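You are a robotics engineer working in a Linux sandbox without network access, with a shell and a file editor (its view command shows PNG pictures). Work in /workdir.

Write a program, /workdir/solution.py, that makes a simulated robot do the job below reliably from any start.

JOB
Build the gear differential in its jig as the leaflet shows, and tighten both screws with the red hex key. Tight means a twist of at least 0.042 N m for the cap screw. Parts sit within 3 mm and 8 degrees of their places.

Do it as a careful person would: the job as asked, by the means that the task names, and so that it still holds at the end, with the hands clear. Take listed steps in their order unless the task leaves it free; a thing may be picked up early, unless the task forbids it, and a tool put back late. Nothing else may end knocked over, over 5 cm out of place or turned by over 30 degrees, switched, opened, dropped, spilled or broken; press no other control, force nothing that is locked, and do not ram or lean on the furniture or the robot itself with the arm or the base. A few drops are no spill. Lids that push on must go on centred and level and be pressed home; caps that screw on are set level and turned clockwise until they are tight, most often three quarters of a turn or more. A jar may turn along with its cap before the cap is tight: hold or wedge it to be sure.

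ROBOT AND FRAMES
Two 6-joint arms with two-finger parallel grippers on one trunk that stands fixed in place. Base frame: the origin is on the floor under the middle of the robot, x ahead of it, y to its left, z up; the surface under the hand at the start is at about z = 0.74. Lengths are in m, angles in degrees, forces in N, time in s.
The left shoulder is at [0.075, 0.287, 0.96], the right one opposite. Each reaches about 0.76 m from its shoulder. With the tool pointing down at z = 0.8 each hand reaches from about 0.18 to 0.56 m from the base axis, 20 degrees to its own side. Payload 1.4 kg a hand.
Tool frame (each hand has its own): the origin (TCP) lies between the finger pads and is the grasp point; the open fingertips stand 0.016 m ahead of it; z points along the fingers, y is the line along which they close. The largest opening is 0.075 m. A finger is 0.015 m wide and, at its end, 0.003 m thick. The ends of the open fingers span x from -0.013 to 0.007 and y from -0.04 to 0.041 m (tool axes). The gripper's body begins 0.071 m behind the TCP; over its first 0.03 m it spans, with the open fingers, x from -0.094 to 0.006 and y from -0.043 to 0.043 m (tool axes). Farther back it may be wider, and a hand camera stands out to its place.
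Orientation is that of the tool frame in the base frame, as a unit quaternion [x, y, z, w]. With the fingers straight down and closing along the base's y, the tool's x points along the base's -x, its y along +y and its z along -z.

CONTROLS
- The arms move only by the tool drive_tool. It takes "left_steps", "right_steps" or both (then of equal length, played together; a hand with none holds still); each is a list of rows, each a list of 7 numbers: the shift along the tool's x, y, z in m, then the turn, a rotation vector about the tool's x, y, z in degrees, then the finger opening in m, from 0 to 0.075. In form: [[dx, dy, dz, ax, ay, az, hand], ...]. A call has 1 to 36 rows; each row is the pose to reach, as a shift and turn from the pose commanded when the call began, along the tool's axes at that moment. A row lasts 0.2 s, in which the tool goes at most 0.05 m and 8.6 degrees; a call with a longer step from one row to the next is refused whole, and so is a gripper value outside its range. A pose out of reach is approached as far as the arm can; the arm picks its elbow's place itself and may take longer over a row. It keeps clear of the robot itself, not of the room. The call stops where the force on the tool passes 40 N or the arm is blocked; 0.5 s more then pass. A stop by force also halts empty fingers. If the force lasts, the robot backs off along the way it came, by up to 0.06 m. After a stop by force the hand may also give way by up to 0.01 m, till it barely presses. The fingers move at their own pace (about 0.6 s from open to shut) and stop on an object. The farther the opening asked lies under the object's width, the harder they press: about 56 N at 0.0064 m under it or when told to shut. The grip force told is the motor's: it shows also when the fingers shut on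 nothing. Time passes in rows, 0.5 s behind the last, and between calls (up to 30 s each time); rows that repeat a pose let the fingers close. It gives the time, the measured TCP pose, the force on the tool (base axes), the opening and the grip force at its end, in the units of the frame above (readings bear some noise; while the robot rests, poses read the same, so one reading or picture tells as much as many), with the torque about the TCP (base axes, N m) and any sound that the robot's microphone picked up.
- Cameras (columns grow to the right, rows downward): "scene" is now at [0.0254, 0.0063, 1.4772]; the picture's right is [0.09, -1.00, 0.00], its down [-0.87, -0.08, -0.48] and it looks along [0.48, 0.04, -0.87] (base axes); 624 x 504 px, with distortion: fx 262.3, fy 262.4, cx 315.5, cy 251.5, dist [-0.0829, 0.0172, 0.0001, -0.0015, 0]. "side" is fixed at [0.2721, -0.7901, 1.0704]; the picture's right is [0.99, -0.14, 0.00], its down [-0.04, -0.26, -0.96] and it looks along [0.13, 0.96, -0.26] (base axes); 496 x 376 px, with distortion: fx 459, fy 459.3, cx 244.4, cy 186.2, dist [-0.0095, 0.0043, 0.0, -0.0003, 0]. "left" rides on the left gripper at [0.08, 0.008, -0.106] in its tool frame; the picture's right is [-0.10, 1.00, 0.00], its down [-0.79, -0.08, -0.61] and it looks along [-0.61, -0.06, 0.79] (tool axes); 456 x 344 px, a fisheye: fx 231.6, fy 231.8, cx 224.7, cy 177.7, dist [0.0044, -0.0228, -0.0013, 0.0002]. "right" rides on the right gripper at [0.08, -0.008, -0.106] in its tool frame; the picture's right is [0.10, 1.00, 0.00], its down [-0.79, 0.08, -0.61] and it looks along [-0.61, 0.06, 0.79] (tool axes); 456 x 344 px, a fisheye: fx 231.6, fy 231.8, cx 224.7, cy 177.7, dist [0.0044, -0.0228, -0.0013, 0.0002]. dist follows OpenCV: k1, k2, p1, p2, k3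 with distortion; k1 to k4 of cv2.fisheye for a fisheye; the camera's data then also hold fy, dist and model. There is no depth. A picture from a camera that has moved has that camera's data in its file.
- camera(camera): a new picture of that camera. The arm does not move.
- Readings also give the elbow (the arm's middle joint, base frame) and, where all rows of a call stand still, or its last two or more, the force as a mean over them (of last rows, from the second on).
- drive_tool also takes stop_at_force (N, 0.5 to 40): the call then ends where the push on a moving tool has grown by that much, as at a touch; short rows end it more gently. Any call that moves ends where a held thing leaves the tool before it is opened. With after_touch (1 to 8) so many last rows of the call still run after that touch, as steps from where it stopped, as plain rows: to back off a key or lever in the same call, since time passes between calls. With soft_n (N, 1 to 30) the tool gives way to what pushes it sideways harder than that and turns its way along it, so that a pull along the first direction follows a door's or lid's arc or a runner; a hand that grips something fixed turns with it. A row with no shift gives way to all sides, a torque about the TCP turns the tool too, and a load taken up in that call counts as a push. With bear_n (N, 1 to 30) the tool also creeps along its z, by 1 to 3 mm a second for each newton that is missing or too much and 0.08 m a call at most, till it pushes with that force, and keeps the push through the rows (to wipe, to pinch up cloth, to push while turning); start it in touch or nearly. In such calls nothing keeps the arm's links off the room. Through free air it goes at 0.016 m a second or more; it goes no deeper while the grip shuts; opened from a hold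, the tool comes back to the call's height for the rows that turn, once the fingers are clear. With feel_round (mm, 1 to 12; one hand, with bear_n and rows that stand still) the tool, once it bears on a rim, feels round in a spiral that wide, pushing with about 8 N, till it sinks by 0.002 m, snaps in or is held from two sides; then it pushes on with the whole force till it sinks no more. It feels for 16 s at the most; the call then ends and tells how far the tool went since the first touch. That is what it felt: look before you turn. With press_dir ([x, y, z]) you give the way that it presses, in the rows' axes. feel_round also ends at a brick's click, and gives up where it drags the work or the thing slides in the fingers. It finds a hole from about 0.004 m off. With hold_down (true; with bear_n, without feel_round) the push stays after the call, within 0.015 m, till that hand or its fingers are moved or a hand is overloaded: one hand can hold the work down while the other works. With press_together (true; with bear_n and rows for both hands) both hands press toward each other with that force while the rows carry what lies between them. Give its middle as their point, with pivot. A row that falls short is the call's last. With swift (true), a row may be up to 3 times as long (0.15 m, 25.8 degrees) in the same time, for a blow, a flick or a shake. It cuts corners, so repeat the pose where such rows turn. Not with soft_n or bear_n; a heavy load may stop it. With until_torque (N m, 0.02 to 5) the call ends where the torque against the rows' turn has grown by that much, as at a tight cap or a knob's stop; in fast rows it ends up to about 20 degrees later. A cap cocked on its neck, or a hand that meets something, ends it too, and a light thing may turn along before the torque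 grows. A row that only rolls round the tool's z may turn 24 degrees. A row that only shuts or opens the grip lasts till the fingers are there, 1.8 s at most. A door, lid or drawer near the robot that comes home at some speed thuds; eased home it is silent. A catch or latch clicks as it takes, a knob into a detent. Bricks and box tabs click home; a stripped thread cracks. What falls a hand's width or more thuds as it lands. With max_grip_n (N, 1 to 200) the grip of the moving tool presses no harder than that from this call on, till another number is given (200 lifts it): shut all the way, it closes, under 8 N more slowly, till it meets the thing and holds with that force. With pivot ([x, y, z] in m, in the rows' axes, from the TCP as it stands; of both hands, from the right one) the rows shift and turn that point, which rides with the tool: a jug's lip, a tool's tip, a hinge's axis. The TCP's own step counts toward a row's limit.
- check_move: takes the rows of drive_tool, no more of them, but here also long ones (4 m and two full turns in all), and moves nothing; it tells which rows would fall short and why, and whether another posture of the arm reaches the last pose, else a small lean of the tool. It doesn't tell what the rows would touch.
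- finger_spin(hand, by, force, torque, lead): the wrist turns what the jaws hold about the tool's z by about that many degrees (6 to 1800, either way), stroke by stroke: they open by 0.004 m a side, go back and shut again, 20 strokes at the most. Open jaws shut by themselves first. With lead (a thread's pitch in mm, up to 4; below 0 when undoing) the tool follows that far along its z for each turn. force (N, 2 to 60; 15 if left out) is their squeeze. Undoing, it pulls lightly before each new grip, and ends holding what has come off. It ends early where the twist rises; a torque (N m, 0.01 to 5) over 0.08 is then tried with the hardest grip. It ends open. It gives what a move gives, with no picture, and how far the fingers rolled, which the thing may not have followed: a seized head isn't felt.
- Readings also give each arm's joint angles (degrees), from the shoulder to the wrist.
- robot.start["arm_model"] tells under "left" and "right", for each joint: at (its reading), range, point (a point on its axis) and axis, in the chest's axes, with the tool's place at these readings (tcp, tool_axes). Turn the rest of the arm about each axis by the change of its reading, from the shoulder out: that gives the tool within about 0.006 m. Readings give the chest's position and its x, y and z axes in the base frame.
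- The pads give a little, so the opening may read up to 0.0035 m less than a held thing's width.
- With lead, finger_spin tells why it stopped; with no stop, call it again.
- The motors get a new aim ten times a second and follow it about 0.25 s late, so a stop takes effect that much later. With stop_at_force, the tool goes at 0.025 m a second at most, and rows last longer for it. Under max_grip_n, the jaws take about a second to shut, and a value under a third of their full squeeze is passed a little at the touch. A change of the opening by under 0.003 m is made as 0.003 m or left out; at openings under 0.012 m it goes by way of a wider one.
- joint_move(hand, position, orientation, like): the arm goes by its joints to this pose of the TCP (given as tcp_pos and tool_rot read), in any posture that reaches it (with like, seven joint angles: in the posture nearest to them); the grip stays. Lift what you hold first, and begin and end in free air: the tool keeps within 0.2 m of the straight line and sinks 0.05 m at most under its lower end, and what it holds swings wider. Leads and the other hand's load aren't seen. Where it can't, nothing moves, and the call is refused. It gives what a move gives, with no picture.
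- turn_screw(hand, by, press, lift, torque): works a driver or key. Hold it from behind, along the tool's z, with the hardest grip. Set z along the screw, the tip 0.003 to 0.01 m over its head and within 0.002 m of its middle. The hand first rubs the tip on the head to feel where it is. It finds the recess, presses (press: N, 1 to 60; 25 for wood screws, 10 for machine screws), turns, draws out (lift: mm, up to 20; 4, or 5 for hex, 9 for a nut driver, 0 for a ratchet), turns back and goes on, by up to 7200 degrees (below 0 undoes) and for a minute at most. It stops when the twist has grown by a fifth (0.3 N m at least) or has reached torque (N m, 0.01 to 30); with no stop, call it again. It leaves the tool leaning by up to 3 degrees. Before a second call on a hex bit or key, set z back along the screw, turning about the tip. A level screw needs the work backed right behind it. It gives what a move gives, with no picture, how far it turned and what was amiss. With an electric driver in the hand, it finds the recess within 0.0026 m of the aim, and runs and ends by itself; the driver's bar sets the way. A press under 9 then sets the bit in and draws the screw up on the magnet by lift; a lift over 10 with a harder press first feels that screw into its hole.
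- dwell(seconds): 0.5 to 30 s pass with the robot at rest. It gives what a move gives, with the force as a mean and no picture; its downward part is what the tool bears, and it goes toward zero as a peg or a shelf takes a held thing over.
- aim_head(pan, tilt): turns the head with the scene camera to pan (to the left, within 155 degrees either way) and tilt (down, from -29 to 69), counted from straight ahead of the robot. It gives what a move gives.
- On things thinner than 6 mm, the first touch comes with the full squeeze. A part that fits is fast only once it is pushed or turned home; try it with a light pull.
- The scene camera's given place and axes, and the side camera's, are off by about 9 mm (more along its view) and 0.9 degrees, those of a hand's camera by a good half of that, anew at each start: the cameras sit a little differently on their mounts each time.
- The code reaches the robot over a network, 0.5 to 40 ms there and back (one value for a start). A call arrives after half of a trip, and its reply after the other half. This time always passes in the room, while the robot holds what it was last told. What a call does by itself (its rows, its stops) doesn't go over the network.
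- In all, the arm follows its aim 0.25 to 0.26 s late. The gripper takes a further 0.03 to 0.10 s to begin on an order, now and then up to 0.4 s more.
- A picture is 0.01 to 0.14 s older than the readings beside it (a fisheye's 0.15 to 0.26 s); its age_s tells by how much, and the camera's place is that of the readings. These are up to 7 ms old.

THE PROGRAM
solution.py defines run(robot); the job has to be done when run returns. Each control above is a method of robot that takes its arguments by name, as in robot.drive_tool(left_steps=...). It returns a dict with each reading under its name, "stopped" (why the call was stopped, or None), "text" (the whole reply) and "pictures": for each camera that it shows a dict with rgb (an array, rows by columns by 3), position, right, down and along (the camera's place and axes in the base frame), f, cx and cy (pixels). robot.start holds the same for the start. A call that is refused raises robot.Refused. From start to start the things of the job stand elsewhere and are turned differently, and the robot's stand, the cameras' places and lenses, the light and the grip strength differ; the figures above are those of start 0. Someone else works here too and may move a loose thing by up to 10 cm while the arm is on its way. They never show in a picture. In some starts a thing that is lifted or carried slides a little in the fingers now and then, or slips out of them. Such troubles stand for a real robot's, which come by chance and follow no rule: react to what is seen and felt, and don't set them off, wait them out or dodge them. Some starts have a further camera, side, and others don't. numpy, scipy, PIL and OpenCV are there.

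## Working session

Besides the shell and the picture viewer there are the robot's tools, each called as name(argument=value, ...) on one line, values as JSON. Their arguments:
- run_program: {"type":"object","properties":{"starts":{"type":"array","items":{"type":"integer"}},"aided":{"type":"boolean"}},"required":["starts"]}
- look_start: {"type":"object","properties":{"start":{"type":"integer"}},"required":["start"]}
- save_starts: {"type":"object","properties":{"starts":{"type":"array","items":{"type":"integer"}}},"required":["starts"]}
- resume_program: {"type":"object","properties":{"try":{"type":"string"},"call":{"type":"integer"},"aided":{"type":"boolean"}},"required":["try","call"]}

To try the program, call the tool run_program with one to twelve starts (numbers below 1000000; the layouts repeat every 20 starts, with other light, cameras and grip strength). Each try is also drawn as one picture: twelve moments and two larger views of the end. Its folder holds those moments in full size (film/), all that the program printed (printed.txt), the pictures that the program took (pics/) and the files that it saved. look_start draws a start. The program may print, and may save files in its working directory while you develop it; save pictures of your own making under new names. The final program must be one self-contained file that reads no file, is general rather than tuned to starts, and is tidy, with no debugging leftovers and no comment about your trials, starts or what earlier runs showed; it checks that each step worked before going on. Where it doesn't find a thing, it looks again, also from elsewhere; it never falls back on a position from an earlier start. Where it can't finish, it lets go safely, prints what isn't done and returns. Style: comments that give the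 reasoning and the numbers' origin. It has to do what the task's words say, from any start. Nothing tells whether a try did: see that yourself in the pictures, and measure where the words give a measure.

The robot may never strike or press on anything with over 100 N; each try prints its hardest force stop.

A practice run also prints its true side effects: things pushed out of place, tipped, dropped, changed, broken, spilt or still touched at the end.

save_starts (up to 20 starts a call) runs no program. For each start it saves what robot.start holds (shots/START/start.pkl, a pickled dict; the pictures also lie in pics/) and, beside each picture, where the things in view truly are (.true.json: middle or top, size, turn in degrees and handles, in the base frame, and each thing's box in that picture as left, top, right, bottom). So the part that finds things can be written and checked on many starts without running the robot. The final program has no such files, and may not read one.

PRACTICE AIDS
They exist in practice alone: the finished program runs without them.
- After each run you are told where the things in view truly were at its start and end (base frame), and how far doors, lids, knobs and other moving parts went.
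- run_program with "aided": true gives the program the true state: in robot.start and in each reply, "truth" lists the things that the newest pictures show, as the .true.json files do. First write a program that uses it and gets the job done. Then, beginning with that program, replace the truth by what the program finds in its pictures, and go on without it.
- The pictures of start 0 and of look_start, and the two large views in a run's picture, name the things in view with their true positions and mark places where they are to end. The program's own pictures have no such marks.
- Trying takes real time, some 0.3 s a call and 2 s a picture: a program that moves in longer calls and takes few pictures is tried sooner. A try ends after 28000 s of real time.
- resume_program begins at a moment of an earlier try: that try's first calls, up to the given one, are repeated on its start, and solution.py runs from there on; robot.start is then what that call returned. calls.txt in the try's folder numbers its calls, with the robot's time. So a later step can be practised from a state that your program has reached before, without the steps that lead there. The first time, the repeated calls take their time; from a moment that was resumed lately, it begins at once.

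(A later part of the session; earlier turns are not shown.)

```bash
cd /workdir && free -m; cat /sys/fs/cgroup/memory.max /sys/fs/cgroup/memory.peak 2>/dev/null; ls runs | sed 's/_.*//' | uniq -c | awk '$1>2' | tr '\n' ' '; for d in runs/031* runs/033*; do echo $d $(stat -c '%w' $d/log.pkl | cut -c12-19) $(stat -c '%y' $d/log.pkl | cut -c12-19) $(grep -m1 CHECKPOINT $d/out.txt); done; cat src/h_find.py
```

```text
               total        used        free      shared  buff/cache   available
Mem:            3984         357        3356          13         506        3627
Swap:              0           0           0
     12 012       5 031       6 032       6 033 runs/031_start41 11:50:56 11:59:04 === CHECKPOINT stock call 29 t 62.8 real 201 cpu 79 MB 293
runs/031_start42 11:52:11 12:04:48 === CHECKPOINT stock call 59 t 151.5 real 294 cpu 87 MB 419
runs/031_start44 11:50:56 12:08:12 === CHECKPOINT stock call 29 t 62.1 real 194 cpu 69 MB 283
runs/031_start47 11:50:38 11:58:26 === CHECKPOINT stock call 29 t 58.5 real 170 cpu 55 MB 292
runs/031_start52 11:50:53 12:30:11 === CHECKPOINT stock call 29 t 57.6 real 175 cpu 62 MB 293
runs/033_start61 13:25:17 15:08:47 === CHECKPOINT stock call 29 t 59.9 real 154 cpu 52 MB 278
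runs/033_start62 13:23:33 13:46:32 === CHECKPOINT stock call 29 t 57.1 real 148 cpu 35 MB 293
runs/033_start64 13:23:33 14:26:48 === CHECKPOINT stock call 29 t 60.0 real 155 cpu 39 MB 292
runs/033_start66 13:23:17 15:13:46 === CHECKPOINT stock call 28 t 54.4 real 146 cpu 44 MB 293
runs/033_start67 13:23:35 13:30:08 === CHECKPOINT stock call 29 t 56.4 real 146 cpu 36 MB 293
runs/033_start72 13:25:21 13:33:56 === CHECKPOINT stock call 29 t 55.7 real 135 cpu 35 MB 293


# ---------------------------------------------------------------------------- finding things

def tones(rgb):
    """Log brightness, red over green and green over blue: shade shifts mostly the first."""
    c = np.log(np.maximum(np.asarray(rgb, np.float32), 0) + 12)
    return np.stack([c[..., 1], c[..., 0] - c[..., 1], c[..., 1] - c[..., 2]], -1)


def within(polygon, xy, margin):
    """Whether points lie inside a convex polygon by at least the margin."""
    inward = unit(np.roll(polygon, 1, 0) - polygon)[:, ::-1] * [1, -1]
    inward *= np.sign((polygon.mean(0) - polygon[0]) @ inward[0])
    return np.all([(xy - p) @ n > margin for p, n in zip(polygon, inward)], 0)


def furniture(view):
    """From a picture of the whole table: its outline, the jig and boards, and the leaflet as an obstacle."""
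    step, corner = 0.002, np.array([0.05, -0.9])
    xy = corner + step * np.stack(np.indices((550, 900)), -1)
    px = view.project(np.concatenate([xy, np.full(xy.shape[:2] + (1,), TABLE + 0.008)], -1))
    light, red, yellow = np.moveaxis(tones(view.sample(px)) - tones(WOOD) * [1, 0, 0], -1, 0)
    wood = (light > -0.7) & (red > 0.07) & (red < 0.3) & (yellow > 0.18) & (yellow < 0.6) & view.usable(px)
    wood = cv2.morphologyEx(wood.astype(np.uint8), cv2.MORPH_OPEN, np.ones((5, 5)))
    _, labels, stats, _ = cv2.connectedComponentsWithStats(wood)
    if len(stats) < 2:
        raise Trouble("the table is not in view")
    hull = cv2.convexHull(cv2.findNonZero(np.isin(labels, 1 + np.flatnonzero(stats[1:, 4] > 0.2 * stats[1:, 4].max())).astype(np.uint8)))
    table = cv2.fillConvexPoly(np.zeros_like(wood), hull, 1) > 0
    white = table & (light > -0.35) & (np.abs(red) < 0.08) & (yellow < 0.16)
    blue = table & (red < -0.1) & (yellow < 0)

    def rectangle(mask, kind, least):
        """The place, within 45 degrees of square, where the kind's outline has most of `mask` in it and least round it."""
        half, best = SHAPES[kind].hi[:2], (least, None)
        grid = step * (np.stack(np.indices((141, 141)), -1) - 70)
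        for yaw in np.arange(-44, 45, 2) * RAD:
            out = (np.abs(grid @ rz(yaw)[:2, :2]) - half).max(-1)
            inner, outer = (out < 0) & (out > -0.025), (out > 0) & (out < 0.015)
            match = cv2.filter2D(mask.astype(np.float32), -1, inner / inner.sum() - outer / outer.sum())
            if match.max() > best[0]:
                best = match.max(), frame([*xy.reshape(-1, 2)[match.argmax()], TABLE], rz(yaw))
        if best[1] is None:
            raise Trouble(f"no {kind} in view")
        return best[1], (np.abs((xy - best[1][:2, 3]) @ best[1][:2, :2]) - half).max(-1) < 0.02

    marks, boards = [Thing("jig", SHAPES["jig"], rectangle(blue, "jig", 0.3)[0])], []
    for _ in range(2):
        T, covered = rectangle(white & (xy[..., 0] < marks[0].T[0, 3] + 0.16), "gear board", 0.45)
        white &= ~covered
        # The green gasket and the blue bearing tell the flange board.
        boards.append(((covered & (red < -0.15)).sum(), T))
    marks += [Thing(name, SHAPES[name], T) for name, (_, T) in zip(MARKS[1:], sorted(boards, key=lambda b: b[0]))]
    for thing in marks:
        fit_thing(thing, [view], [], spread([3, 3, 0.01], [0.01, 0.01, 2]), (2, 2))
    print("marks", [((t.T[:2, 3] * 1e3).round(1), round(rotvec(t.T)[2] / RAD, 1)) for t in marks])  #dev

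    # The leaflet is the large white patch that is left; its foot is the patch's longest edge that faces the robot.
    sheet = cv2.morphologyEx(white.astype(np.uint8), cv2.MORPH_OPEN, np.ones((3, 3)))
    _, labels, stats, _ = cv2.connectedComponentsWithStats(sheet)
    walls = []
    if len(stats) > 1 and stats[1:, 4].max() * step ** 2 > 0.01:
        ring = cv2.convexHull(cv2.findNonZero((labels == 1 + stats[1:, 4].argmax()).astype(np.uint8)))
        ring = corner + step * cv2.approxPolyDP(ring, 4, True)[:, 0, ::-1]
        a, b = max(((a, b) for a, b in zip(ring, np.roll(ring, 1, 0)) if (a + b)[0] / 2 < ring[:, 0].mean()),
                   key=lambda edge: abs(edge[0][1] - edge[1][1]))
        half = max(norm(b - a) / MM / 2, 210) + 10
        # It stands 270 mm high and leans back by some 27 degrees; the block is a little steeper.
        block = Block("white", [(x, y, z) for z, front in ((0, -5), (280, 110)) for x, y in
                                ((front, -half), (220, -half), (220, half), (front, half))])
        walls = [Thing("leaflet", Shape([block], 20), frame([*(a + b) / 2, TABLE], rz(math.atan((a - b)[0] / (b - a)[1]))))]
    return corner + step * hull[:, 0, ::-1], marks, walls


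def level(view, boards):
    """Corrects the camera's height, which is told too roughly for the scale, by the boards' known size."""
    for board in boards:
        ray, cov = board.centre() - view.T[:3, 3], spread(2, [0.3, 0.3, 1])
        cov[:3, :3] += np.outer(ray, ray) * 0.04 ** 2
        fit_thing(board, [view], [], cov, (3, 2, 2))
    view.T = lifted(view.T, TABLE - np.mean([board.T[2, 3] for board in boards]))


# Ranges of the three tones, brightness counted from the wood's, that each colour takes in light and shade.
HUES = dict(orange=((-9, 9), (0.36, 9), (0.55, 9)), glare=((-0.2, 9), (0.1, 0.4), (0.3, 9)), red=((-9, 9), (0.7, 9), (-9, 0.5)),
            gold=((-1.2, 9), (0.1, 0.4), (0.5, 9)), brass=((-1.6, 9), (0.05, 0.45), (0.22, 9)),
            green=((-9, 9), (-9, -0.25), (0.05, 9)), cyan=((-9, 9), (-9, -0.18), (-9, 0.05)),
            grey=((-1.3, 9), (-0.08, 0.08), (-0.12, 0.15)), dark=((-9, -0.7), (-0.15, 0.2), (-0.2, 0.28)))
# Each kind's colours, the telling one first; the kinds that are easiest to tell come first.
LOOKS = {"key": ("red", "grey"), "case": ("orange", "glare"), "gasket": ("green",), "bearing": ("cyan", "grey"),
         "ring": ("dark", "grey"), "cross": ("gold", "brass", "dark", "grey"), "sun": ("grey", "dark"),
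         "cup": ("brass",), "screw": ("dark", "grey")}


class Clues:
    """What a view shows that the table and the known things don't explain."""

    def __init__(self, view, marks, others, table):
        self.view, self.cache, free, eye = view, {}, view.free > 0, view.T[:3, 3]
        self.rays = view.rays(np.stack(np.indices(free.shape)[::-1], -1)).astype(np.float32)
        painted, depth, which = np.zeros(view.rgb.shape, np.float32), np.zeros(free.shape), np.full(free.shape, 99)
        depth[free], painted[free], which[free] = trace(marks + others + view.own, eye, self.rays[free])
        window, bright = np.ones((5, 5)), tones(WOOD) * np.float32([1, 0, 0])
        self.valid = cv2.erode((which < len(marks)).astype(np.float32), window)
        self.tones, due = tones(view.smooth(0.6)) - bright, tones(painted) - bright
        beyond = ~within(table, eye[:2] + depth[..., None] * self.rays[..., :2], 0.015)
        flats = [(np.abs(painted - PAINT[paint]) < 1).all(-1) & ~beyond for paint in ("wood", "white", "blue")]
        # The arm's shadow and the lens's falloff change slowly across the picture, so they are taken out.
        seen = self.tones.copy()
        for flat in flats:
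            plain = flat & (self.valid > 0) & (np.abs(self.tones - due) < [0.9, 0.12, 0.25]).all(-1)
            sums = cv2.GaussianBlur(np.dstack([(self.tones - due) * plain[..., None], plain]).astype(np.float32), (0, 0), 14)
            seen[flat] -= (sums[..., :3] / (sums[..., 3:] + 0.01))[flat]
        # The fixtures' walls may show any grey, the jig's also its blue, and the room any grey or brown.
        rough, low, high = sum(flats) == 0, due.copy(), due.copy()
        low[rough], high[rough] = (-9, -0.03, -0.05), (9, 0.05, 0.1)
        low[rough & (which == 0)], high[beyond] = (-9, -0.6, -0.5), (9, 0.3, 0.6)
        off = seen - seen.clip(cv2.erode(low, window), cv2.dilate(high, window))
        # Wood in a thing's shadow is darker and yellower.
        shade = flats[0] * off[..., 0].clip(-0.9, 0)
        off -= shade[..., None] * np.float32([0.7, -0.04, -0.2])
        self.odd = 1 - np.exp(-((off / [0.22, 0.12, 0.2]) ** 2).sum(-1) ** 2).astype(np.float32)
        self.telling = 1 - 0.8 * cv2.dilate(rough.astype(np.float32), window)

    def hide(self, thing):
        mask = np.zeros(self.valid.shape, np.uint8)
        cv2.fillConvexPoly(mask, cv2.convexHull(self.view.project(apply(thing.T, thing.shape.skin)).astype(np.int32)), 1)
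        near = mask > 0
        mask[near] = trace([thing], self.view.T[:3, 3], self.rays[near])[2] >= 0
        self.valid[cv2.dilate(mask, np.ones((7, 7))) > 0] = 0

    def evidence(self, hues):
        """For each pixel from -1, surely not, to 1, surely a thing of these colours."""
        if hues not in self.cache:
            fits = 0
            for low, high in (np.float32(HUES[hue]).T for hue in hues):
                off = (self.tones - self.tones.clip(low, high)) / np.float32([0.2, 0.06, 0.1])
                fits = np.maximum(fits, np.exp(-(off ** 2).sum(-1)))
            self.cache = {hues: self.odd * (1.3 * fits - 0.3) - (1 - self.odd) * (1 - fits + 0.4 * fits * self.telling)}
        return self.valid * self.cache[hues]

    def at(self, picture, pts):
        px = self.view.project(pts).astype(np.float32)
        return cv2.remap(picture, px.reshape(-1, px.shape[-2], 2), None, cv2.INTER_LINEAR).reshape(px.shape[:-1] + picture.shape[2:])


# How many times a kind looks nearly the same in one turn about its axis (0: from all sides), and in how many
# of those it truly is the same.
FOLDS = {"case": (0, 2), "sun": (0, 0), "cross": (4, 4), "gasket": (0, 4), "ring": (0, 4), "bearing": (0, 0),
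         "cup": (0, 2), "screw": (0, 0), "key": (2, 2)}
REVERSIBLE = ("cross", "gasket")


def attitudes(folds, most):
    """Orientations about 15 degrees apart, tilted by up to `most` degrees."""
    found = []
    for tilt in np.arange(0, most + 1, 15) * RAD:
        for way in np.linspace(0, 2 * math.pi, max(1, round(24 * math.sin(tilt))), endpoint=False):
            found += [rz(way) @ ry(tilt) @ rz(spin * RAD - way) for spin in (range(0, 360 // folds, 15) if folds else (0,))]
    return np.array(found)


def across(ray):
    """Two axes square to a ray that points down."""
    side = unit(np.cross(ray, X))
    return np.array([side, np.cross(unit(ray), side)])


class Finder:
    """Finds loose parts in views whose cameras are known: by colour, then by silhouette, then by edges."""

    def __init__(self, views, marks, others, table, near=(0.45, 0), reach=0.62):
        self.known = marks + others
        self.clues = [Clues(view, marks, others, table) for view in views]
        x, y = (np.arange(c - reach, c + reach, 0.003) for c in near[:2])
        self.floor = np.stack(np.meshgrid(x[(x > 0.1) & (x < 0.78)], y, [TABLE], indexing="ij"), -1)[:, :, 0]
        self.open = within(table, self.floor[..., :2], 0.01)

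    def spots(self, kind, count):
        """The places where most views agree on a patch of the kind's telling colour and size."""
        shape, votes = SHAPES[kind], []
        size = min(shape.hi[1], 0.014)
        maps = []
        for clue in self.clues:
            seen, blur = clue.evidence(LOOKS[kind][:1]).clip(0), max(1, 0.6 * size * clue.view.f[0] / 0.25)
            maps.append(cv2.GaussianBlur(seen, (0, 0), blur) - 0.8 * cv2.GaussianBlur(seen, (0, 0), 4 * blur))
        heights = np.r_[0.006, 0.015, shape.skin[:, 2].mean() + np.array([0, 0.008, 0.016])]
        for height in heights:
            total, weight = 0, 0.5
            for clue, picture in zip(self.clues, maps):
                pts = self.floor + height * Z
                near = np.minimum(1, (0.27 / norm(pts - clue.view.T[:3, 3], axis=-1)) ** 3)
                seen, valid = np.moveaxis(clue.at(np.dstack([picture, clue.valid]), pts), -1, 0)
                total, weight = total + near * seen, weight + near * valid
            votes.append(total / weight * self.open)
        level, votes, found = np.argmax(votes, 0), np.max(votes, 0), []
        while len(found) < count and votes.max() > 0.03:
            i = np.unravel_index(votes.argmax(), votes.shape)
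            found.append(self.floor[i] + heights[level[i]] * Z)
            print("   spot", kind, (found[-1] * 1e3).round(0), votes.max().round(2))  #dev
            votes[norm(self.floor - self.floor[i], axis=-1) < shape.radius + 0.003] = 0
        return found

    def witnesses(self, point, radius):
        """Up to five clues that show the point well, from sides as different as may be."""
        ball = point + radius * np.r_[np.eye(3), -np.eye(3), [[0, 0, 0]]]
        pool = [(clue.at(clue.valid, ball).mean() * 0.25 / norm(clue.view.T[:3, 3] - point), clue) for clue in self.clues]
        chosen = []
        while pool and len(chosen) < 5:
            def worth(entry):
                ways = [unit(clue.view.T[:3, 3] - point) for clue in [entry[1]] + chosen]
                return entry[0] * min([1] + [0.3 + 2 * norm(way - ways[0]) for way in ways[1:]])
            best = max(pool, key=worth)
            if worth(best) < 0.2:
                break
            pool.remove(best)
            chosen.append(best[1])
        return chosen

    def poses(self, kind, point, clues):
        """Poses near `point`, the best first, by how well their silhouettes and dark patches match the clues."""
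        shape, turns = SHAPES[kind], attitudes(FOLDS[kind][0], 180 if kind == "sun" else 105)
        anchor = shape.skin.mean(0)
        cell = min(0.0032, norm(shape.skin - anchor, axis=1).max() / 11.4)
        grains = np.stack(np.meshgrid(*[np.arange(lo, hi + cell / 2, 0.6 * cell) for lo, hi in zip(shape.lo, shape.hi)]), -1).reshape(-1, 3)
        grains = grains[(np.abs(shape.distance(grains) + 0.5 * cell) < 0.6 * cell) & (norm(grains - anchor, axis=1) < 12.4 * cell)]
        light, grains = tones(shape.colour)[np.abs([p.distance(grains) for p in shape.pieces]).argmin(0), 0], grains - anchor
        reach = math.ceil((0.006 + 0.4 * shape.radius) / cell)
        # Whatever its attitude, a part rests on the table, a board or a stand: 0 to 20 mm up.
        shifts = np.stack(np.meshgrid(*[np.arange(-reach, reach + 1) * cell] * 2, np.arange(0, 0.0201, max(0.002, cell))), -1).reshape(-1, 3)
        rests = np.c_[np.tile(point[:2], (len(turns), 1)), TABLE - (turns[:, 2] @ (shape.skin - anchor).T).min(1)]
        total, area = np.zeros((len(turns), len(shifts)), np.float32), 0
        for clue in clues:
            eye = clue.view.T[:3, 3]
            ray, axes, span = unit(point - eye), across(point - eye), 3 * reach + 12
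            pts = point + cell * (np.stack(np.indices((2 * span + 1,) * 2), -1) - span) @ axes
            seen, bright = clue.at(clue.evidence(LOOKS[kind]), pts), clue.at(clue.tones[..., 0].copy(), pts)
            bright = seen.clip(0) * (bright - (bright * seen.clip(0)).sum() / (seen.clip(0).sum() + 1e-6)).clip(-1, 1)
            windows = np.lib.stride_tricks.sliding_window_view(np.dstack([seen, bright]), (25, 25), (0, 1)).reshape(-1, 1250)
            masks = np.zeros((len(turns), 2, 625), np.float32)
            for mask, R in zip(masks, turns):
                order = np.argsort(-grains @ (ray @ R))
                cells = np.rint(grains[order] @ (axes @ R / cell).T + 12).astype(int) @ [25, 1]
                mask[0, cells], mask[1, cells] = 1, light[order]
                mask[1] -= mask[0] * mask[1].sum() / mask[0].sum()
            weight, seen_as = norm(point - eye) ** -2, np.r_[axes * norm(point - eye) / cell, [ray]]
            offsets = seen_as @ shifts.T
            for row, rest, match in zip(total, rests, masks.reshape(-1, 1250) @ windows.T):
                places = offsets + (seen_as @ (rest - eye))[:, None]
                u, v = (places[:2] / places[2] + 3 * reach + 0.5).astype(int).clip(0, 6 * reach)
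                row += weight * match[u * (6 * reach + 1) + v]
            area += weight * masks[:, 0].sum(1).mean()
        best = total.max(1) / area
        best += 0.25 - max(0.1, best.max())
        while best.max() > 0:
            # Most parts stand upright, so that is tried first.
            i = (best + (turns[:, 2, 2] > 0.999) * (best > 0)).argmax()
            yield frame(rests[i] + shifts[total[i].argmax()], turns[i]) @ frame(-anchor)
            ways = turns[:, :, 2] @ turns[i][:, 2]
            best[(np.abs(ways) if kind in REVERSIBLE else ways) > (0.98 if turns[i, 2, 2] > 0.999 else 0.93)] = 0

    def refine(self, thing, views):
        """Fits a part's edges. Returns the share of them that shows, and the covariance of its pose."""
        rough, true = FOLDS[thing.name]
        fit_thing(thing, views, self.known, spread(2, 6), (3, 3, 2))
        if true and not rough:
            spins = [thing.at(thing.T @ frame(R=rz(a * RAD))) for a in range(0, 360 // true, 9)]
            scores = np.array([agreement([Edges(view, t, self.known, 200) for view in views]) for t in spins])
            peaks = np.argsort(-scores * (scores >= np.maximum(np.roll(scores, 1), np.roll(scores, -1))))[:3]
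            thing.T = max((spins[i] for i in peaks), key=lambda t: fit_thing(t, views, self.known, spread(2, 5), (3, 2))[0]).T
        score, cov = fit_thing(thing, views, self.known, spread(2, 5), (2, 2))
        # A part that stands level is known better than pictures can tell.
        slant = np.cross(thing.T[:3, 2], Z) * np.sign(thing.T[2, 2])
        if norm(slant) < 8 * RAD:
            level = thing.at(nudge(thing.T @ frame(thing.shape.mid), np.r_[0, 0, 0, slant]) @ frame(-thing.shape.mid))
            fit = fit_thing(level, views, self.known, spread(2, [0.3, 0.3, 3]), (2, 2))
            if fit[0] > score - 0.02 - 0.06 * (1 - norm(slant) / (8 * RAD)):
                thing.T, (score, cov) = level.T, fit
        if thing.name in REVERSIBLE and thing.T[2, 2] < 0:
            thing.T = thing.T @ frame(2 * thing.shape.mid, rx(math.pi))
        return score, cov

    def cover(self, thing, clues):
        """The evidence within a part's silhouette, less the like evidence just outside it, as a share of its
        area, and how many views' worth of that area is not hidden."""
        grid, total, area, shown = 1.3 * thing.shape.radius * (np.stack(np.indices((61, 61)), -1) / 30 - 1), 0, 1e-9, 0
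        for clue in clues:
            eye = clue.view.T[:3, 3]
            pts = thing.centre() + grid @ across(thing.centre() - eye)
            inside = (trace([thing], eye, unit(pts - eye).reshape(-1, 3))[2] >= 0).reshape(61, 61)
            rim = (cv2.dilate(inside.astype(np.uint8), np.ones((9, 9))) > 0) & ~inside
            seen, weight = clue.at(clue.evidence(LOOKS[thing.name]), pts), norm(thing.centre() - eye) ** -2
            total += weight * (seen[inside].sum() - seen[rim].clip(0).sum())
            valid = clue.at(clue.valid, pts)[inside].sum()
            area, shown = area + weight * (valid + 0.1 * inside.sum()), shown + valid / (inside.sum() + 1)
        return total / area, shown

    def find(self, kind, count=1):
        """Up to `count` parts of a kind, each with its merit (0.7 to 1.2 for true ones) and its pose's covariance."""
        found = []
        for point in self.spots(kind, 3 * count + 1):
            sure = [thing for merit, thing, _ in found if merit > 0.8]
            if len(sure) >= count or any(norm(thing.centre() - point) < thing.shape.radius for thing in sure):
                continue
            clues, fits = self.witnesses(point, SHAPES[kind].hi[1]), []
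            for T in itertools.islice(self.poses(kind, point, clues), 8) if len(clues) > 1 else ():
                if len(fits) >= 4 and max(fit[0] for fit in fits) > 0.75:
                    break
                thing = Thing(kind, SHAPES[kind], T)
                score, cov = self.refine(thing, [clue.view for clue in clues])
                # It has to rest on something, without sinking into anything.
                rest = min([lowest(thing) - TABLE] + [apart(thing, other) for other in self.known])
                cover, shown = self.cover(thing, clues)
                misfit = 0.04 * max(0, rest / MM - 2) + 0.08 * max(0, -rest / MM - 1.5)
                fits.append(((score + 0.4 * cover) * min(1, 0.5 + 0.2 * shown) - misfit, thing, cov))
                print("     pose %.2f %.2f -> %.2f" % (cover, score, fits[-1][0]), len(clues), round(shown, 1), (thing.centre() * 1e3).round(1), "tilt %.0f -> %.0f" % (math.acos(T[2, 2]) / RAD, math.acos(thing.T[2, 2]) / RAD), "rest %.1f" % (rest * 1e3))  #dev
            if fits:
                found.append(max(fits, key=lambda fit: fit[0]))
        chosen = []
        for merit, thing, cov in sorted(found, key=lambda fit: -fit[0]):
            if merit > (0.6 if kind == "screw" else 0.45) and len(chosen) < count and all(apart(thing, c[1]) > -0.003 for c in chosen):
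                chosen.append((merit, thing, cov))
        for _, thing, _ in chosen:
            self.known = self.known + [Thing(f"{kind} {len(self.known)}", thing.shape, thing.T)]
            for clue in self.clues:
                clue.hide(thing)
        return chosen
```

```bash
cd /workdir && ls src && wc -l src/*.py && cat src/a_base.py src/b_shape.py src/c_models.py
```

```text
a_base.py
b_shape.py
c_models.py
d_view.py
dev.py
e_world.py
f_motion.py
g_cell.py
h_find.py
i_stock.py
j_handle.py
k_fit.py
l_key.py
   140 src/a_base.py
   203 src/b_shape.py
    71 src/c_models.py
   222 src/d_view.py
   100 src/dev.py
   218 src/e_world.py
   211 src/f_motion.py
   228 src/g_cell.py
   328 src/h_find.py
   128 src/i_stock.py
   312 src/j_handle.py
   179 src/k_fit.py
   189 src/l_key.py
  2529 total
import collections
import itertools
import math

import numpy as np
import cv2
from scipy.spatial.transform import Rotation

RAD = math.pi / 180
X, Y, Z = np.eye(3)
norm = np.linalg.norm


def unit(v):
    v = np.asarray(v, float)
    return v / (norm(v, axis=-1, keepdims=True) + 1e-12)


def rot(v):
    """Rotation matrix of a rotation vector in radians."""
    return cv2.Rodrigues(np.asarray(v, float))[0]


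def rotvec(R):
    return Rotation.from_matrix(R[:3, :3]).as_rotvec()


def frame(p=(0, 0, 0), R=None):
    T = np.eye(4)
    T[:3, 3] = p
    if R is not None:
        T[:3, :3] = R
    return T


def inv(T):
    return frame(-T[:3, :3].T @ T[:3, 3], T[:3, :3].T)


def apply(T, pts):
    return np.asarray(pts, float) @ T[:3, :3].T + T[:3, 3]


def rx(a):
    c, s = math.cos(a), math.sin(a)
    return np.array([[1, 0, 0], [0, c, -s], [0, s, c]])


def ry(a):
    c, s = math.cos(a), math.sin(a)
    return np.array([[c, 0, s], [0, 1, 0], [-s, 0, c]])


def rz(a):
    c, s = math.cos(a), math.sin(a)
    return np.array([[c, -s, 0], [s, c, 0], [0, 0, 1]])


def wrap(a, period=2 * math.pi):
    return (a + period / 2) % period - period / 2


def nudge(T, d):
    """T shifted by d[:3] and turned about its own origin by d[3:], in the outer axes."""
    return frame(T[:3, 3] + d[:3], rot(d[3:6]) @ T[:3, :3])


def gap(A, B):
    """The d for which nudge(B, d) is A."""
    return np.r_[A[:3, 3] - B[:3, 3], rotvec(A[:3, :3] @ B[:3, :3].T)]


class Chain:
    """Kinematics of one arm, with the link lengths taken from the robot's arm model.

    Joint vectors are in radians and mirrored for the left arm, so both arms share one set of
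    formulas: azimuth, shoulder, elbow, wrist pitch, wrist swing (0 is straight) and roll.
    """

    def __init__(self, start, hand):
        m = start["arm_model"][hand]
        P, A = np.array(m["point"]), np.array(m["axis"])
        self.sign = np.array([1, 1, 1, 1, 1, 1] if A[0][2] > 0 else [-1, 1, 1, 1, -1, -1], float)
        self.base = np.array([P[0][0], P[0][1], P[1][2]]) + np.round(start["chest position"], 3)
        wrist = P[5] + A[5] * np.linalg.lstsq(np.c_[A[5], -A[6]], P[6] - P[5], rcond=None)[0][0]
        self.l = np.round([norm((P[1] - P[0])[:2]), norm(P[3] - P[1]), norm(P[4] - P[3]), norm(wrist - P[4])], 4)
        self.tip = np.array(m["tool_axes"]) @ (np.array(m["tcp"]) - wrist)
        fore = P[4] - P[3]
        self.crank = (m["at"][1] + m["at"][3]) * RAD - math.atan2(norm(fore[:2]), fore[2])
        ends = np.array([self.joints(e) for e in np.array(m["range"]).T])
        self.lo, self.hi = ends.min(0), ends.max(0)
        self.hi[0] = 73 * RAD  # swung farther inward, the forearm would meet the trunk

    def joints(self, reading):
        q = np.array(reading, float)[[0, 1, 3, 4, 5, 6]]
        q[4] -= 90
        return q * self.sign * RAD

    def reading(self, q):
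        q = q / self.sign / RAD
        return [q[0], q[1], 0.0, q[2], q[3], q[4] + 90, q[5]]

    def links(self, q):
        """The tool's frame, and a point on and the direction of each joint's axis."""
        R1 = rz(q[0])
        out, side = R1[:, 0], R1[:, 1]
        pts = [self.base, self.base + self.l[0] * out]
        for length, a in zip(self.l[1:], (q[1], q[1] + q[2] - self.crank, q[1] + q[2] + q[3])):
            pts.append(pts[-1] + length * (math.sin(a) * out + math.cos(a) * Z))
        R4 = R1 @ ry(q[1] + q[2] + q[3])
        R = R4 @ rx(q[4]) @ rz(q[5])
        return (frame(pts[4] + R @ self.tip, R), np.array(pts + [pts[4]]),
                np.array([Z, side, side, side, R4[:, 0], R[:, 2]]))

    def fk(self, q):
        return self.links(q)[0]

    def jacobian(self, q):
        T, pts, axes = self.links(q)
        return np.vstack([np.cross(axes, T[:3, 3] - pts).T, axes.T])

    def ik(self, T):
        """Elbow-up joints for the tool frame T (limits unchecked), or None beyond the arm's length."""
        R = T[:3, :3]
        w = T[:3, 3] - R @ self.tip - self.base
        az = math.atan2(w[1], w[0])
        S = rz(-az) @ R
        swing = -math.asin(max(-1, min(1, S[1, 2])))
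        pitch = math.atan2(S[0, 2], S[2, 2]) % (2 * math.pi)
        roll = math.atan2(S[1, 0], S[1, 1])
        u = math.hypot(w[0], w[1]) - self.l[0] - self.l[3] * math.sin(pitch)
        v = w[2] - self.l[3] * math.cos(pitch)
        a, b = self.l[1:3]
        c = (u * u + v * v - a * a - b * b) / (2 * a * b)
        if abs(c) >= 1:
            return None
        bend = math.acos(c)
        q2 = math.atan2(u, v) - math.atan2(b * math.sin(bend), a + b * c)
        q3 = bend + self.crank
        return np.array([az, q2, q3, pitch - q2 - q3, swing, roll])


# ---------------------------------------------------------------------------- solid models

MM = 0.001
# Typical picture colours of an upward face, when the table's wood is scaled to WOOD.
WOOD = (215, 183, 133)
PAINT = dict(wood=WOOD, white=(208, 208, 208), black=(28, 28, 28), dark=(58, 58, 62), finger=(55, 55, 55),
             grey=(160, 160, 164), shade=(85, 85, 90), steel=(170, 170, 172), blue=(98, 134, 168),
             navy=(35, 55, 80), orange=(235, 125, 30), rust=(185, 75, 8), hole=(70, 30, 8), brass=(190, 150, 65),
             gold=(185, 135, 35), green=(95, 175, 120), cyan=(110, 175, 205), red=(235, 65, 50))


class Cone:
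    """A cylinder or frustum (mm) from z0 to z1 along the z of the frame `at`; `cut` removes material."""

    def __init__(self, paint, z0, z1, r0, r1=None, at=None, cut=False, edges=True):
        self.paint, self.cut, self.edges = paint, cut, edges
        self.z, self.r = np.array([z0, z1]) * MM, np.array([r0, r0 if r1 is None else r1]) * MM
        self.T = np.eye(4) if at is None else at
        self.slope = (self.r[1] - self.r[0]) / (self.z[1] - self.z[0])

    def distance(self, pts):
        p = (pts - self.T[:3, 3]) @ self.T[:3, :3]
        side = np.hypot(p[..., 0], p[..., 1]) - self.r[0] - self.slope * (p[..., 2] - self.z[0])
        return np.maximum(side / math.hypot(1, self.slope), np.maximum(self.z[0] - p[..., 2], p[..., 2] - self.z[1]))

    def creases(self, step):
        for z, r in zip(self.z, self.r):
            n = 4 * max(2, round(r * math.pi / 2 / step))
            a = (np.arange(n) + 0.5) * 2 * math.pi / n
            yield (apply(self.T, np.c_[r * np.cos(a), r * np.sin(a), z + 0 * a]),
                   np.c_[-np.sin(a), np.cos(a), 0 * a] @ self.T[:3, :3].T)

    def limbs(self, eye, step):
        """Points on, and directions of, the two lines that outline the mantle as seen from `eye`."""
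        e = (eye - self.T[:3, 3]) @ self.T[:3, :3]
        c = (self.r[0] + self.slope * (e[2] - self.z[0])) / (math.hypot(e[0], e[1]) + 1e-9)
        if abs(c) < 0.97:
            for s in (-1, 1):
                a = math.atan2(e[1], e[0]) + s * math.acos(c)
                yield along(*apply(self.T, np.c_[self.r * math.cos(a), self.r * math.sin(a), self.z]), step)

    def span(self, eye, rays):
        """Where the rays enter and leave."""
        o, d = (eye - self.T[:3, 3]) @ self.T[:3, :3], self.T[:3, :3].T @ rays.T
        dz = d[2] + 1e-12
        s0, s1 = (self.z[0] - o[2]) / dz, (self.z[1] - o[2]) / dz
        r, dr = self.r[0] + self.slope * (o[2] - self.z[0]), self.slope * dz
        a = d[0] ** 2 + d[1] ** 2 - dr ** 2 + 1e-14
        b = o[0] * d[0] + o[1] * d[1] - r * dr
        disc = b * b - a * (o[0] ** 2 + o[1] ** 2 - r * r)
        root = np.sqrt(np.maximum(disc, 0))
        t0, t1 = (-b - root) / a, (-b + root) / a
        t0, t1 = np.where((a < 0) & (dr < 0), -9.0, t0), np.where((a < 0) & (dr > 0), 9.0, t1)
        return np.where(disc < 0, 9.0, np.maximum(t0, np.minimum(s0, s1))), np.minimum(t1, np.maximum(s0, s1))

    def normal(self, pts):
        p = (pts - self.T[:3, 3]) @ self.T[:3, :3]
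        n = unit(p * [1, 1, 0]) - self.slope * Z
        n[p[:, 2] < self.z[0] + 1e-6], n[p[:, 2] > self.z[1] - 1e-6] = -Z, Z
        return unit(n) @ self.T[:3, :3].T


class Block:
    """A convex body with eight corners (mm): two quadrilaterals, joined corner to corner."""

    FACES = ((0, 1, 2, 3), (4, 5, 6, 7), (0, 1, 5, 4), (1, 2, 6, 5), (2, 3, 7, 6), (3, 0, 4, 7))
    EDGES = ((0, 1), (1, 2), (2, 3), (3, 0), (4, 5), (5, 6), (6, 7), (7, 4), (0, 4), (1, 5), (2, 6), (3, 7))

    def __init__(self, paint, corners, at=None, cut=False, edges=True):
        self.paint, self.cut, self.edges = paint, cut, edges
        self.v = apply(np.eye(4) if at is None else at, np.array(corners) * MM)
        f = self.v[np.array(self.FACES)]
        n = unit(np.cross(f[:, 2] - f[:, 0], f[:, 3] - f[:, 1]) * 1e6)
        self.n = n * np.sign(((f.mean(1) - self.v.mean(0)) * n).sum(1))[:, None]
        self.d = (f.mean(1) * self.n).sum(1)

    def distance(self, pts):
        return (pts @ self.n.T - self.d).max(-1)

    def creases(self, step):
        return (along(self.v[i], self.v[j], step) for i, j in self.EDGES)

    def limbs(self, eye, step):
        return ()

    def span(self, eye, rays):
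        speed = self.n @ rays.T + 1e-12
        t = (self.d - self.n @ eye)[:, None] / speed
        return np.where(speed < 0, t, -9.0).max(0), np.where(speed > 0, t, 9.0).min(0)

    def normal(self, pts):
        return self.n[(pts @ self.n.T - self.d).argmax(1)]


def along(a, b, step):
    n = max(1, round(norm(b - a) / step))
    return a + (b - a) * ((np.arange(n) + 0.5) / n)[:, None], np.tile(unit(b - a), (n, 1))


def box(paint, z0, z1, wx, wy, **more):
    return Block(paint, [(sx * wx / 2, sy * wy / 2, z) for z in (z0, z1)
                         for sx, sy in ((-1, -1), (1, -1), (1, 1), (-1, 1))], **more)


def spot(x, y, z=0, turn=0):
    """The frame at (x, y, z) mm in axes turned about z by `turn` degrees."""
    return frame(rz(turn * RAD) @ np.array([x, y, z]) * MM, rz(turn * RAD))


class Shape:
    """Convex pieces laid over one another in order; a later piece overrides the earlier ones."""

    def __init__(self, pieces, step):
        self.pieces, self.step = pieces, step * MM
        self.solid = np.array([not p.cut for p in pieces])
        self.colour = np.array([PAINT[p.paint] for p in pieces], float)
        found = [(pts, tan, np.full(len(pts), i)) for i, p in enumerate(pieces) for pts, tan in p.creases(self.step)]
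        pts, tan, owner = (np.concatenate(a) for a in zip(*found))
        hull = pts[self.solid[owner]]
        self.lo, self.hi = hull.min(0), hull.max(0)
        self.mid = (self.lo + self.hi) / 2
        self.radius = norm(hull - self.mid, axis=1).max() + self.step
        # A piece's edge is an edge of the whole only where there is both air and material round it.
        u = unit(np.cross(tan, [0.31, 0.53, 0.79]))
        v = np.cross(tan, u)
        filled = sum(self.distance(pts + 1e-4 * (math.cos(a) * u + math.sin(a) * v)) < 0 for a in np.arange(12) * 0.524)
        keep = (filled > 0) & (filled < 12) & np.array([p.edges for p in pieces])[owner]
        self.pts, self.tan, self.owner = pts[keep], tan[keep], owner[keep]
        self.skin = pts[(filled > 0) & (filled < 12)]

    def distance(self, pts):
        """About how far the points are from the surface (negative inside)."""
        d = np.full(pts.shape[:-1], 9.0)
        for p in self.pieces:
            d = np.maximum(d, -p.distance(pts)) if p.cut else np.minimum(d, p.distance(pts))
        return d

    def outline(self, eye):
        found = [(pts, tan, np.full(len(pts), i)) for i, p in enumerate(self.pieces) if p.edges and not p.cut
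                 for pts, tan in p.limbs(eye, self.step)]
        return [np.concatenate(a) for a in zip((self.pts, self.tan, self.owner), *found)]

    def cast(self, eye, rays):
        """The distance to the first surface along each ray (9 for a miss), and that surface's piece."""
        spans = np.array([p.span(eye, rays) for p in self.pieces])
        t0, t1 = spans[:, 0], spans[:, 1]
        t = np.where(t0 < t1, np.where(self.solid[:, None], t0, t1), 9.0)
        t[t < 0] = 9.0
        if not self.solid.all():
            inside, probe = np.zeros(t.shape, bool), t + 2e-6
            for j, solid in enumerate(self.solid):
                hit = (t0[j] < probe) & (probe < t1[j])
                inside = inside | hit if solid else inside & ~hit
            t[~inside] = 9.0
        return t.min(0), t.argmin(0)

    def normals(self, pts, piece):
        n = np.zeros_like(pts)
        for i in np.unique(piece):
            n[piece == i] = self.pieces[i].normal(pts[piece == i]) * (1 if self.solid[i] else -1)
        return n


class Thing:
    """A shape at a place."""

    def __init__(self, name, shape, T=None):
        self.name, self.shape, self.T = name, shape, T

    def at(self, T):
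        return Thing(self.name, self.shape, T)

    def distance(self, pts):
        return self.shape.distance((pts - self.T[:3, 3]) @ self.T[:3, :3])

    def centre(self):
        return apply(self.T, self.shape.mid)


TABLE = 0.74


def trace(things, eye, rays):
    """Depth, expected colour and index of the thing (-1 for the table) that each ray meets."""
    depth = np.where(rays[:, 2] < -0.02, (TABLE - eye[2]) / np.minimum(rays[:, 2], -0.02), 8.0)
    colour, which = np.tile(np.array(WOOD, float), (len(rays), 1)), np.full(len(rays), -1)
    for k, thing in enumerate(things):
        shape, R = thing.shape, thing.T[:3, :3]
        to = thing.centre() - eye
        near = np.flatnonzero(rays @ to > math.sqrt(to @ to - shape.radius ** 2) if norm(to) > shape.radius
                              else np.ones(len(rays)))
        if len(near):
            o, d = (eye - thing.T[:3, 3]) @ R, rays[near] @ R
            t, piece = shape.cast(o, d)
            hit = t < depth[near]
            near, t, piece = near[hit], t[hit], piece[hit]
            # The light comes from above: walls look about two thirds as bright as tops.
            up = shape.normals(o + t[:, None] * d[hit], piece) @ R[2]
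            depth[near], which[near] = t, k
            colour[near] = shape.colour[piece] * (0.68 + 0.32 * np.maximum(up, -0.5))[:, None]
    return depth, colour, which


def plate():
    return [box("black", 0, 7.8, 179, 179), box("white", 7.8, 7.85, 179, 179)]


def tube(x, y, top, outer, inner=0):
    at = spot(x, y)
    return [Cone("grey", 7.8, top, outer, at=at)] + [Cone("black", 9, top, inner, at=at, cut=True)] * (inner > 0)


def bolt_circle(paint, z0, z1, r, angles, cut=True):
    return [Cone(paint, z0, z1, r, at=spot(PITCH / MM, 0, 0, a), cut=cut) for a in angles]


def planet(turn):
    at = frame(R=rz(turn * RAD) @ ry(90 * RAD))
    return [Cone("steel", 5, 24.5, 2, at=at), Cone("gold", 7.8, 13.9, 3.2, 7.2, at=at)]


# The kit's dimensions in mm, measured in close pictures. Each part's z is its axis, upward as it is built in;
# the jig and the boards have the base's axes when they stand square to the robot.
PITCH = 22.4 * MM  # radius of the circle of screw holes and dowels
KEY_TUBE = (55, -48)
SHAPES = {
    "jig": Shape([box("blue", 0, 15.2, 83, 118.8), box("grey", 15.2, 42.8, 42.9, 50.6),
                  box("shade", 15.2, 42.8, 20.2, 28.3, cut=True)], 2.5),
    "gear board": Shape(plate() + [box("grey", 7.8, 22.9, 31.3, 39.4, at=spot(-42.1, -42.1)),
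                                   box("shade", 7.9, 22.9, 20.4, 28.6, at=spot(-42.1, -42.1), cut=True)]
                        + tube(-55.2, 55, 38.6, 8.4, 4.5) + tube(42, -38, 19.4, 5.5) + tube(0, 25, 13, 3.6), 3),
    "flange board": Shape(plate() + tube(*KEY_TUBE, 43.4, 7.9, 2.2) + tube(-8.1, -22, 22.6, 4.75, 2.4)
                          + tube(-8.1, -66, 22.6, 4.75, 2.4)
                          + [Cone("dark", 7.8, 16.5, 21.4, at=spot(-45, 45)), Cone("grey", 16.5, 19.3, 15.6, at=spot(-45, 45)),
                             Cone("dark", 7.8, 16, 13.4, at=spot(-58, -25)), Cone("shade", 16, 19.1, 8.6, at=spot(-58, -25))], 3),
    "case": Shape([box("orange", 0, 14.5, 27.6, 19.6), Cone("orange", 14.5, 38.3, 27),
                   Cone("rust", 19.5, 38.3, 17.5, cut=True), Cone("hole", 0, 19.5, 4.4, cut=True)]
                  + [box("rust", 29.5, 38.3, 50.8, 5.2, at=spot(0, 0, 0, a), cut=True) for a in (45, 135)]
                  + bolt_circle("hole", 28, 38.3, 2.4, (0, 180)) + bolt_circle("steel", 38.3, 44, 1.75, (90, 270), False), 1.5),
    "sun": Shape([Cone("steel", 0, 1, 3, 4), Cone("steel", 1, 29.8, 4), Cone("grey", 29.8, 34.1, 14),
                  Cone("grey", 34.1, 38, 14, 7.2)], 1.2),
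    "cross": Shape([box("dark", -3.6, 3.6, 10, 10)] + sum((planet(a) for a in (0, 90, 180, 270)), []), 1.2),
    "gasket": Shape([Cone("green", 0, 1.5, 27.1), Cone("green", 0, 1.5, 17.3, cut=True)]
                    + bolt_circle("hole", 0, 1.5, 2.1, (0, 90, 180, 270)), 1.5),
    "ring": Shape([Cone("dark", 0, 7.2, 28.8), Cone("dark", 7.2, 9.9, 17, 12), Cone("grey", 9.9, 21, 9.7),
                   Cone("black", 0, 21, 4.4, cut=True)] + bolt_circle("black", 0, 7.2, 2.1, (0, 90, 180, 270)), 1.5),
    "bearing": Shape([Cone("steel", 0, 8, 15.9), Cone("cyan", 7.9, 8.02, 14.9), Cone("steel", 7.9, 8.04, 11.7),
                      Cone("shade", 0, 8.04, 10.5, cut=True)], 1.2),
    "cup": Shape([Cone("brass", 0, 22, 8), Cone("hole", 0, 22, 4.3, cut=True), box("hole", 13, 22, 17, 4.8, cut=True)], 1),
    "screw": Shape([Cone("black", 0, 14, 1.7), Cone("dark", 14, 18, 3.1)], 0.8),
    "key": Shape([Cone("steel", 0, 65, 1.75), Cone("red", 65, 78.4, 5.8), box("red", 78.4, 94, 54.5, 13.2)], 1.5),
}
# The key is the one part that stands high, so its room is kept clear until it has been found.
KEY_ROOM = Shape([Cone("red", 8, 104, 30, at=spot(*KEY_TUBE))], 6)
# A finger's cross-sections from its tip back: tool z, back edge (x), inner and outer face (y from the gap).
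FINGER = ((16, -6, 0, 2.7), (-10.3, -29.2, 0.8, 7.6), (-48.3, -62.8, 3.6, 23), (-54, -76, 3.8, 26.6))
FINGER_FRONT = 5.9


def finger_shape(opening, wider=None):
    """Both fingers at an opening, or all that they sweep from there to a wider one."""
    a, b = opening / MM / 2, (wider or opening) / MM / 2
    cuts = [[[(x, s * y, z) for x, y in ((FINGER_FRONT, a + inner), (FINGER_FRONT, b + outer), (back, b + outer), (back, a + inner))]
             for z, back, inner, outer in FINGER] for s in (1, -1)]
    return Shape([Block("finger", c[i] + c[i + 1]) for c in cuts for i in range(3)], 1.5)


# The rest of the hand, a little oversize: slide rails, wrist motors, and the camera on its stalk.
PALM = Shape([box("finger", -101, -54, 102, 128, at=spot(-44, 0)), Cone("finger", -205, -101, 40, at=spot(-44, 0)),
              box("finger", -140, -112, 110, 30, at=spot(30, 0))], 6)
LENS = Shape([box("finger", -34, 3, 50, 50)], 6)
SHAPES["open"] = finger_shape(0.075)
```

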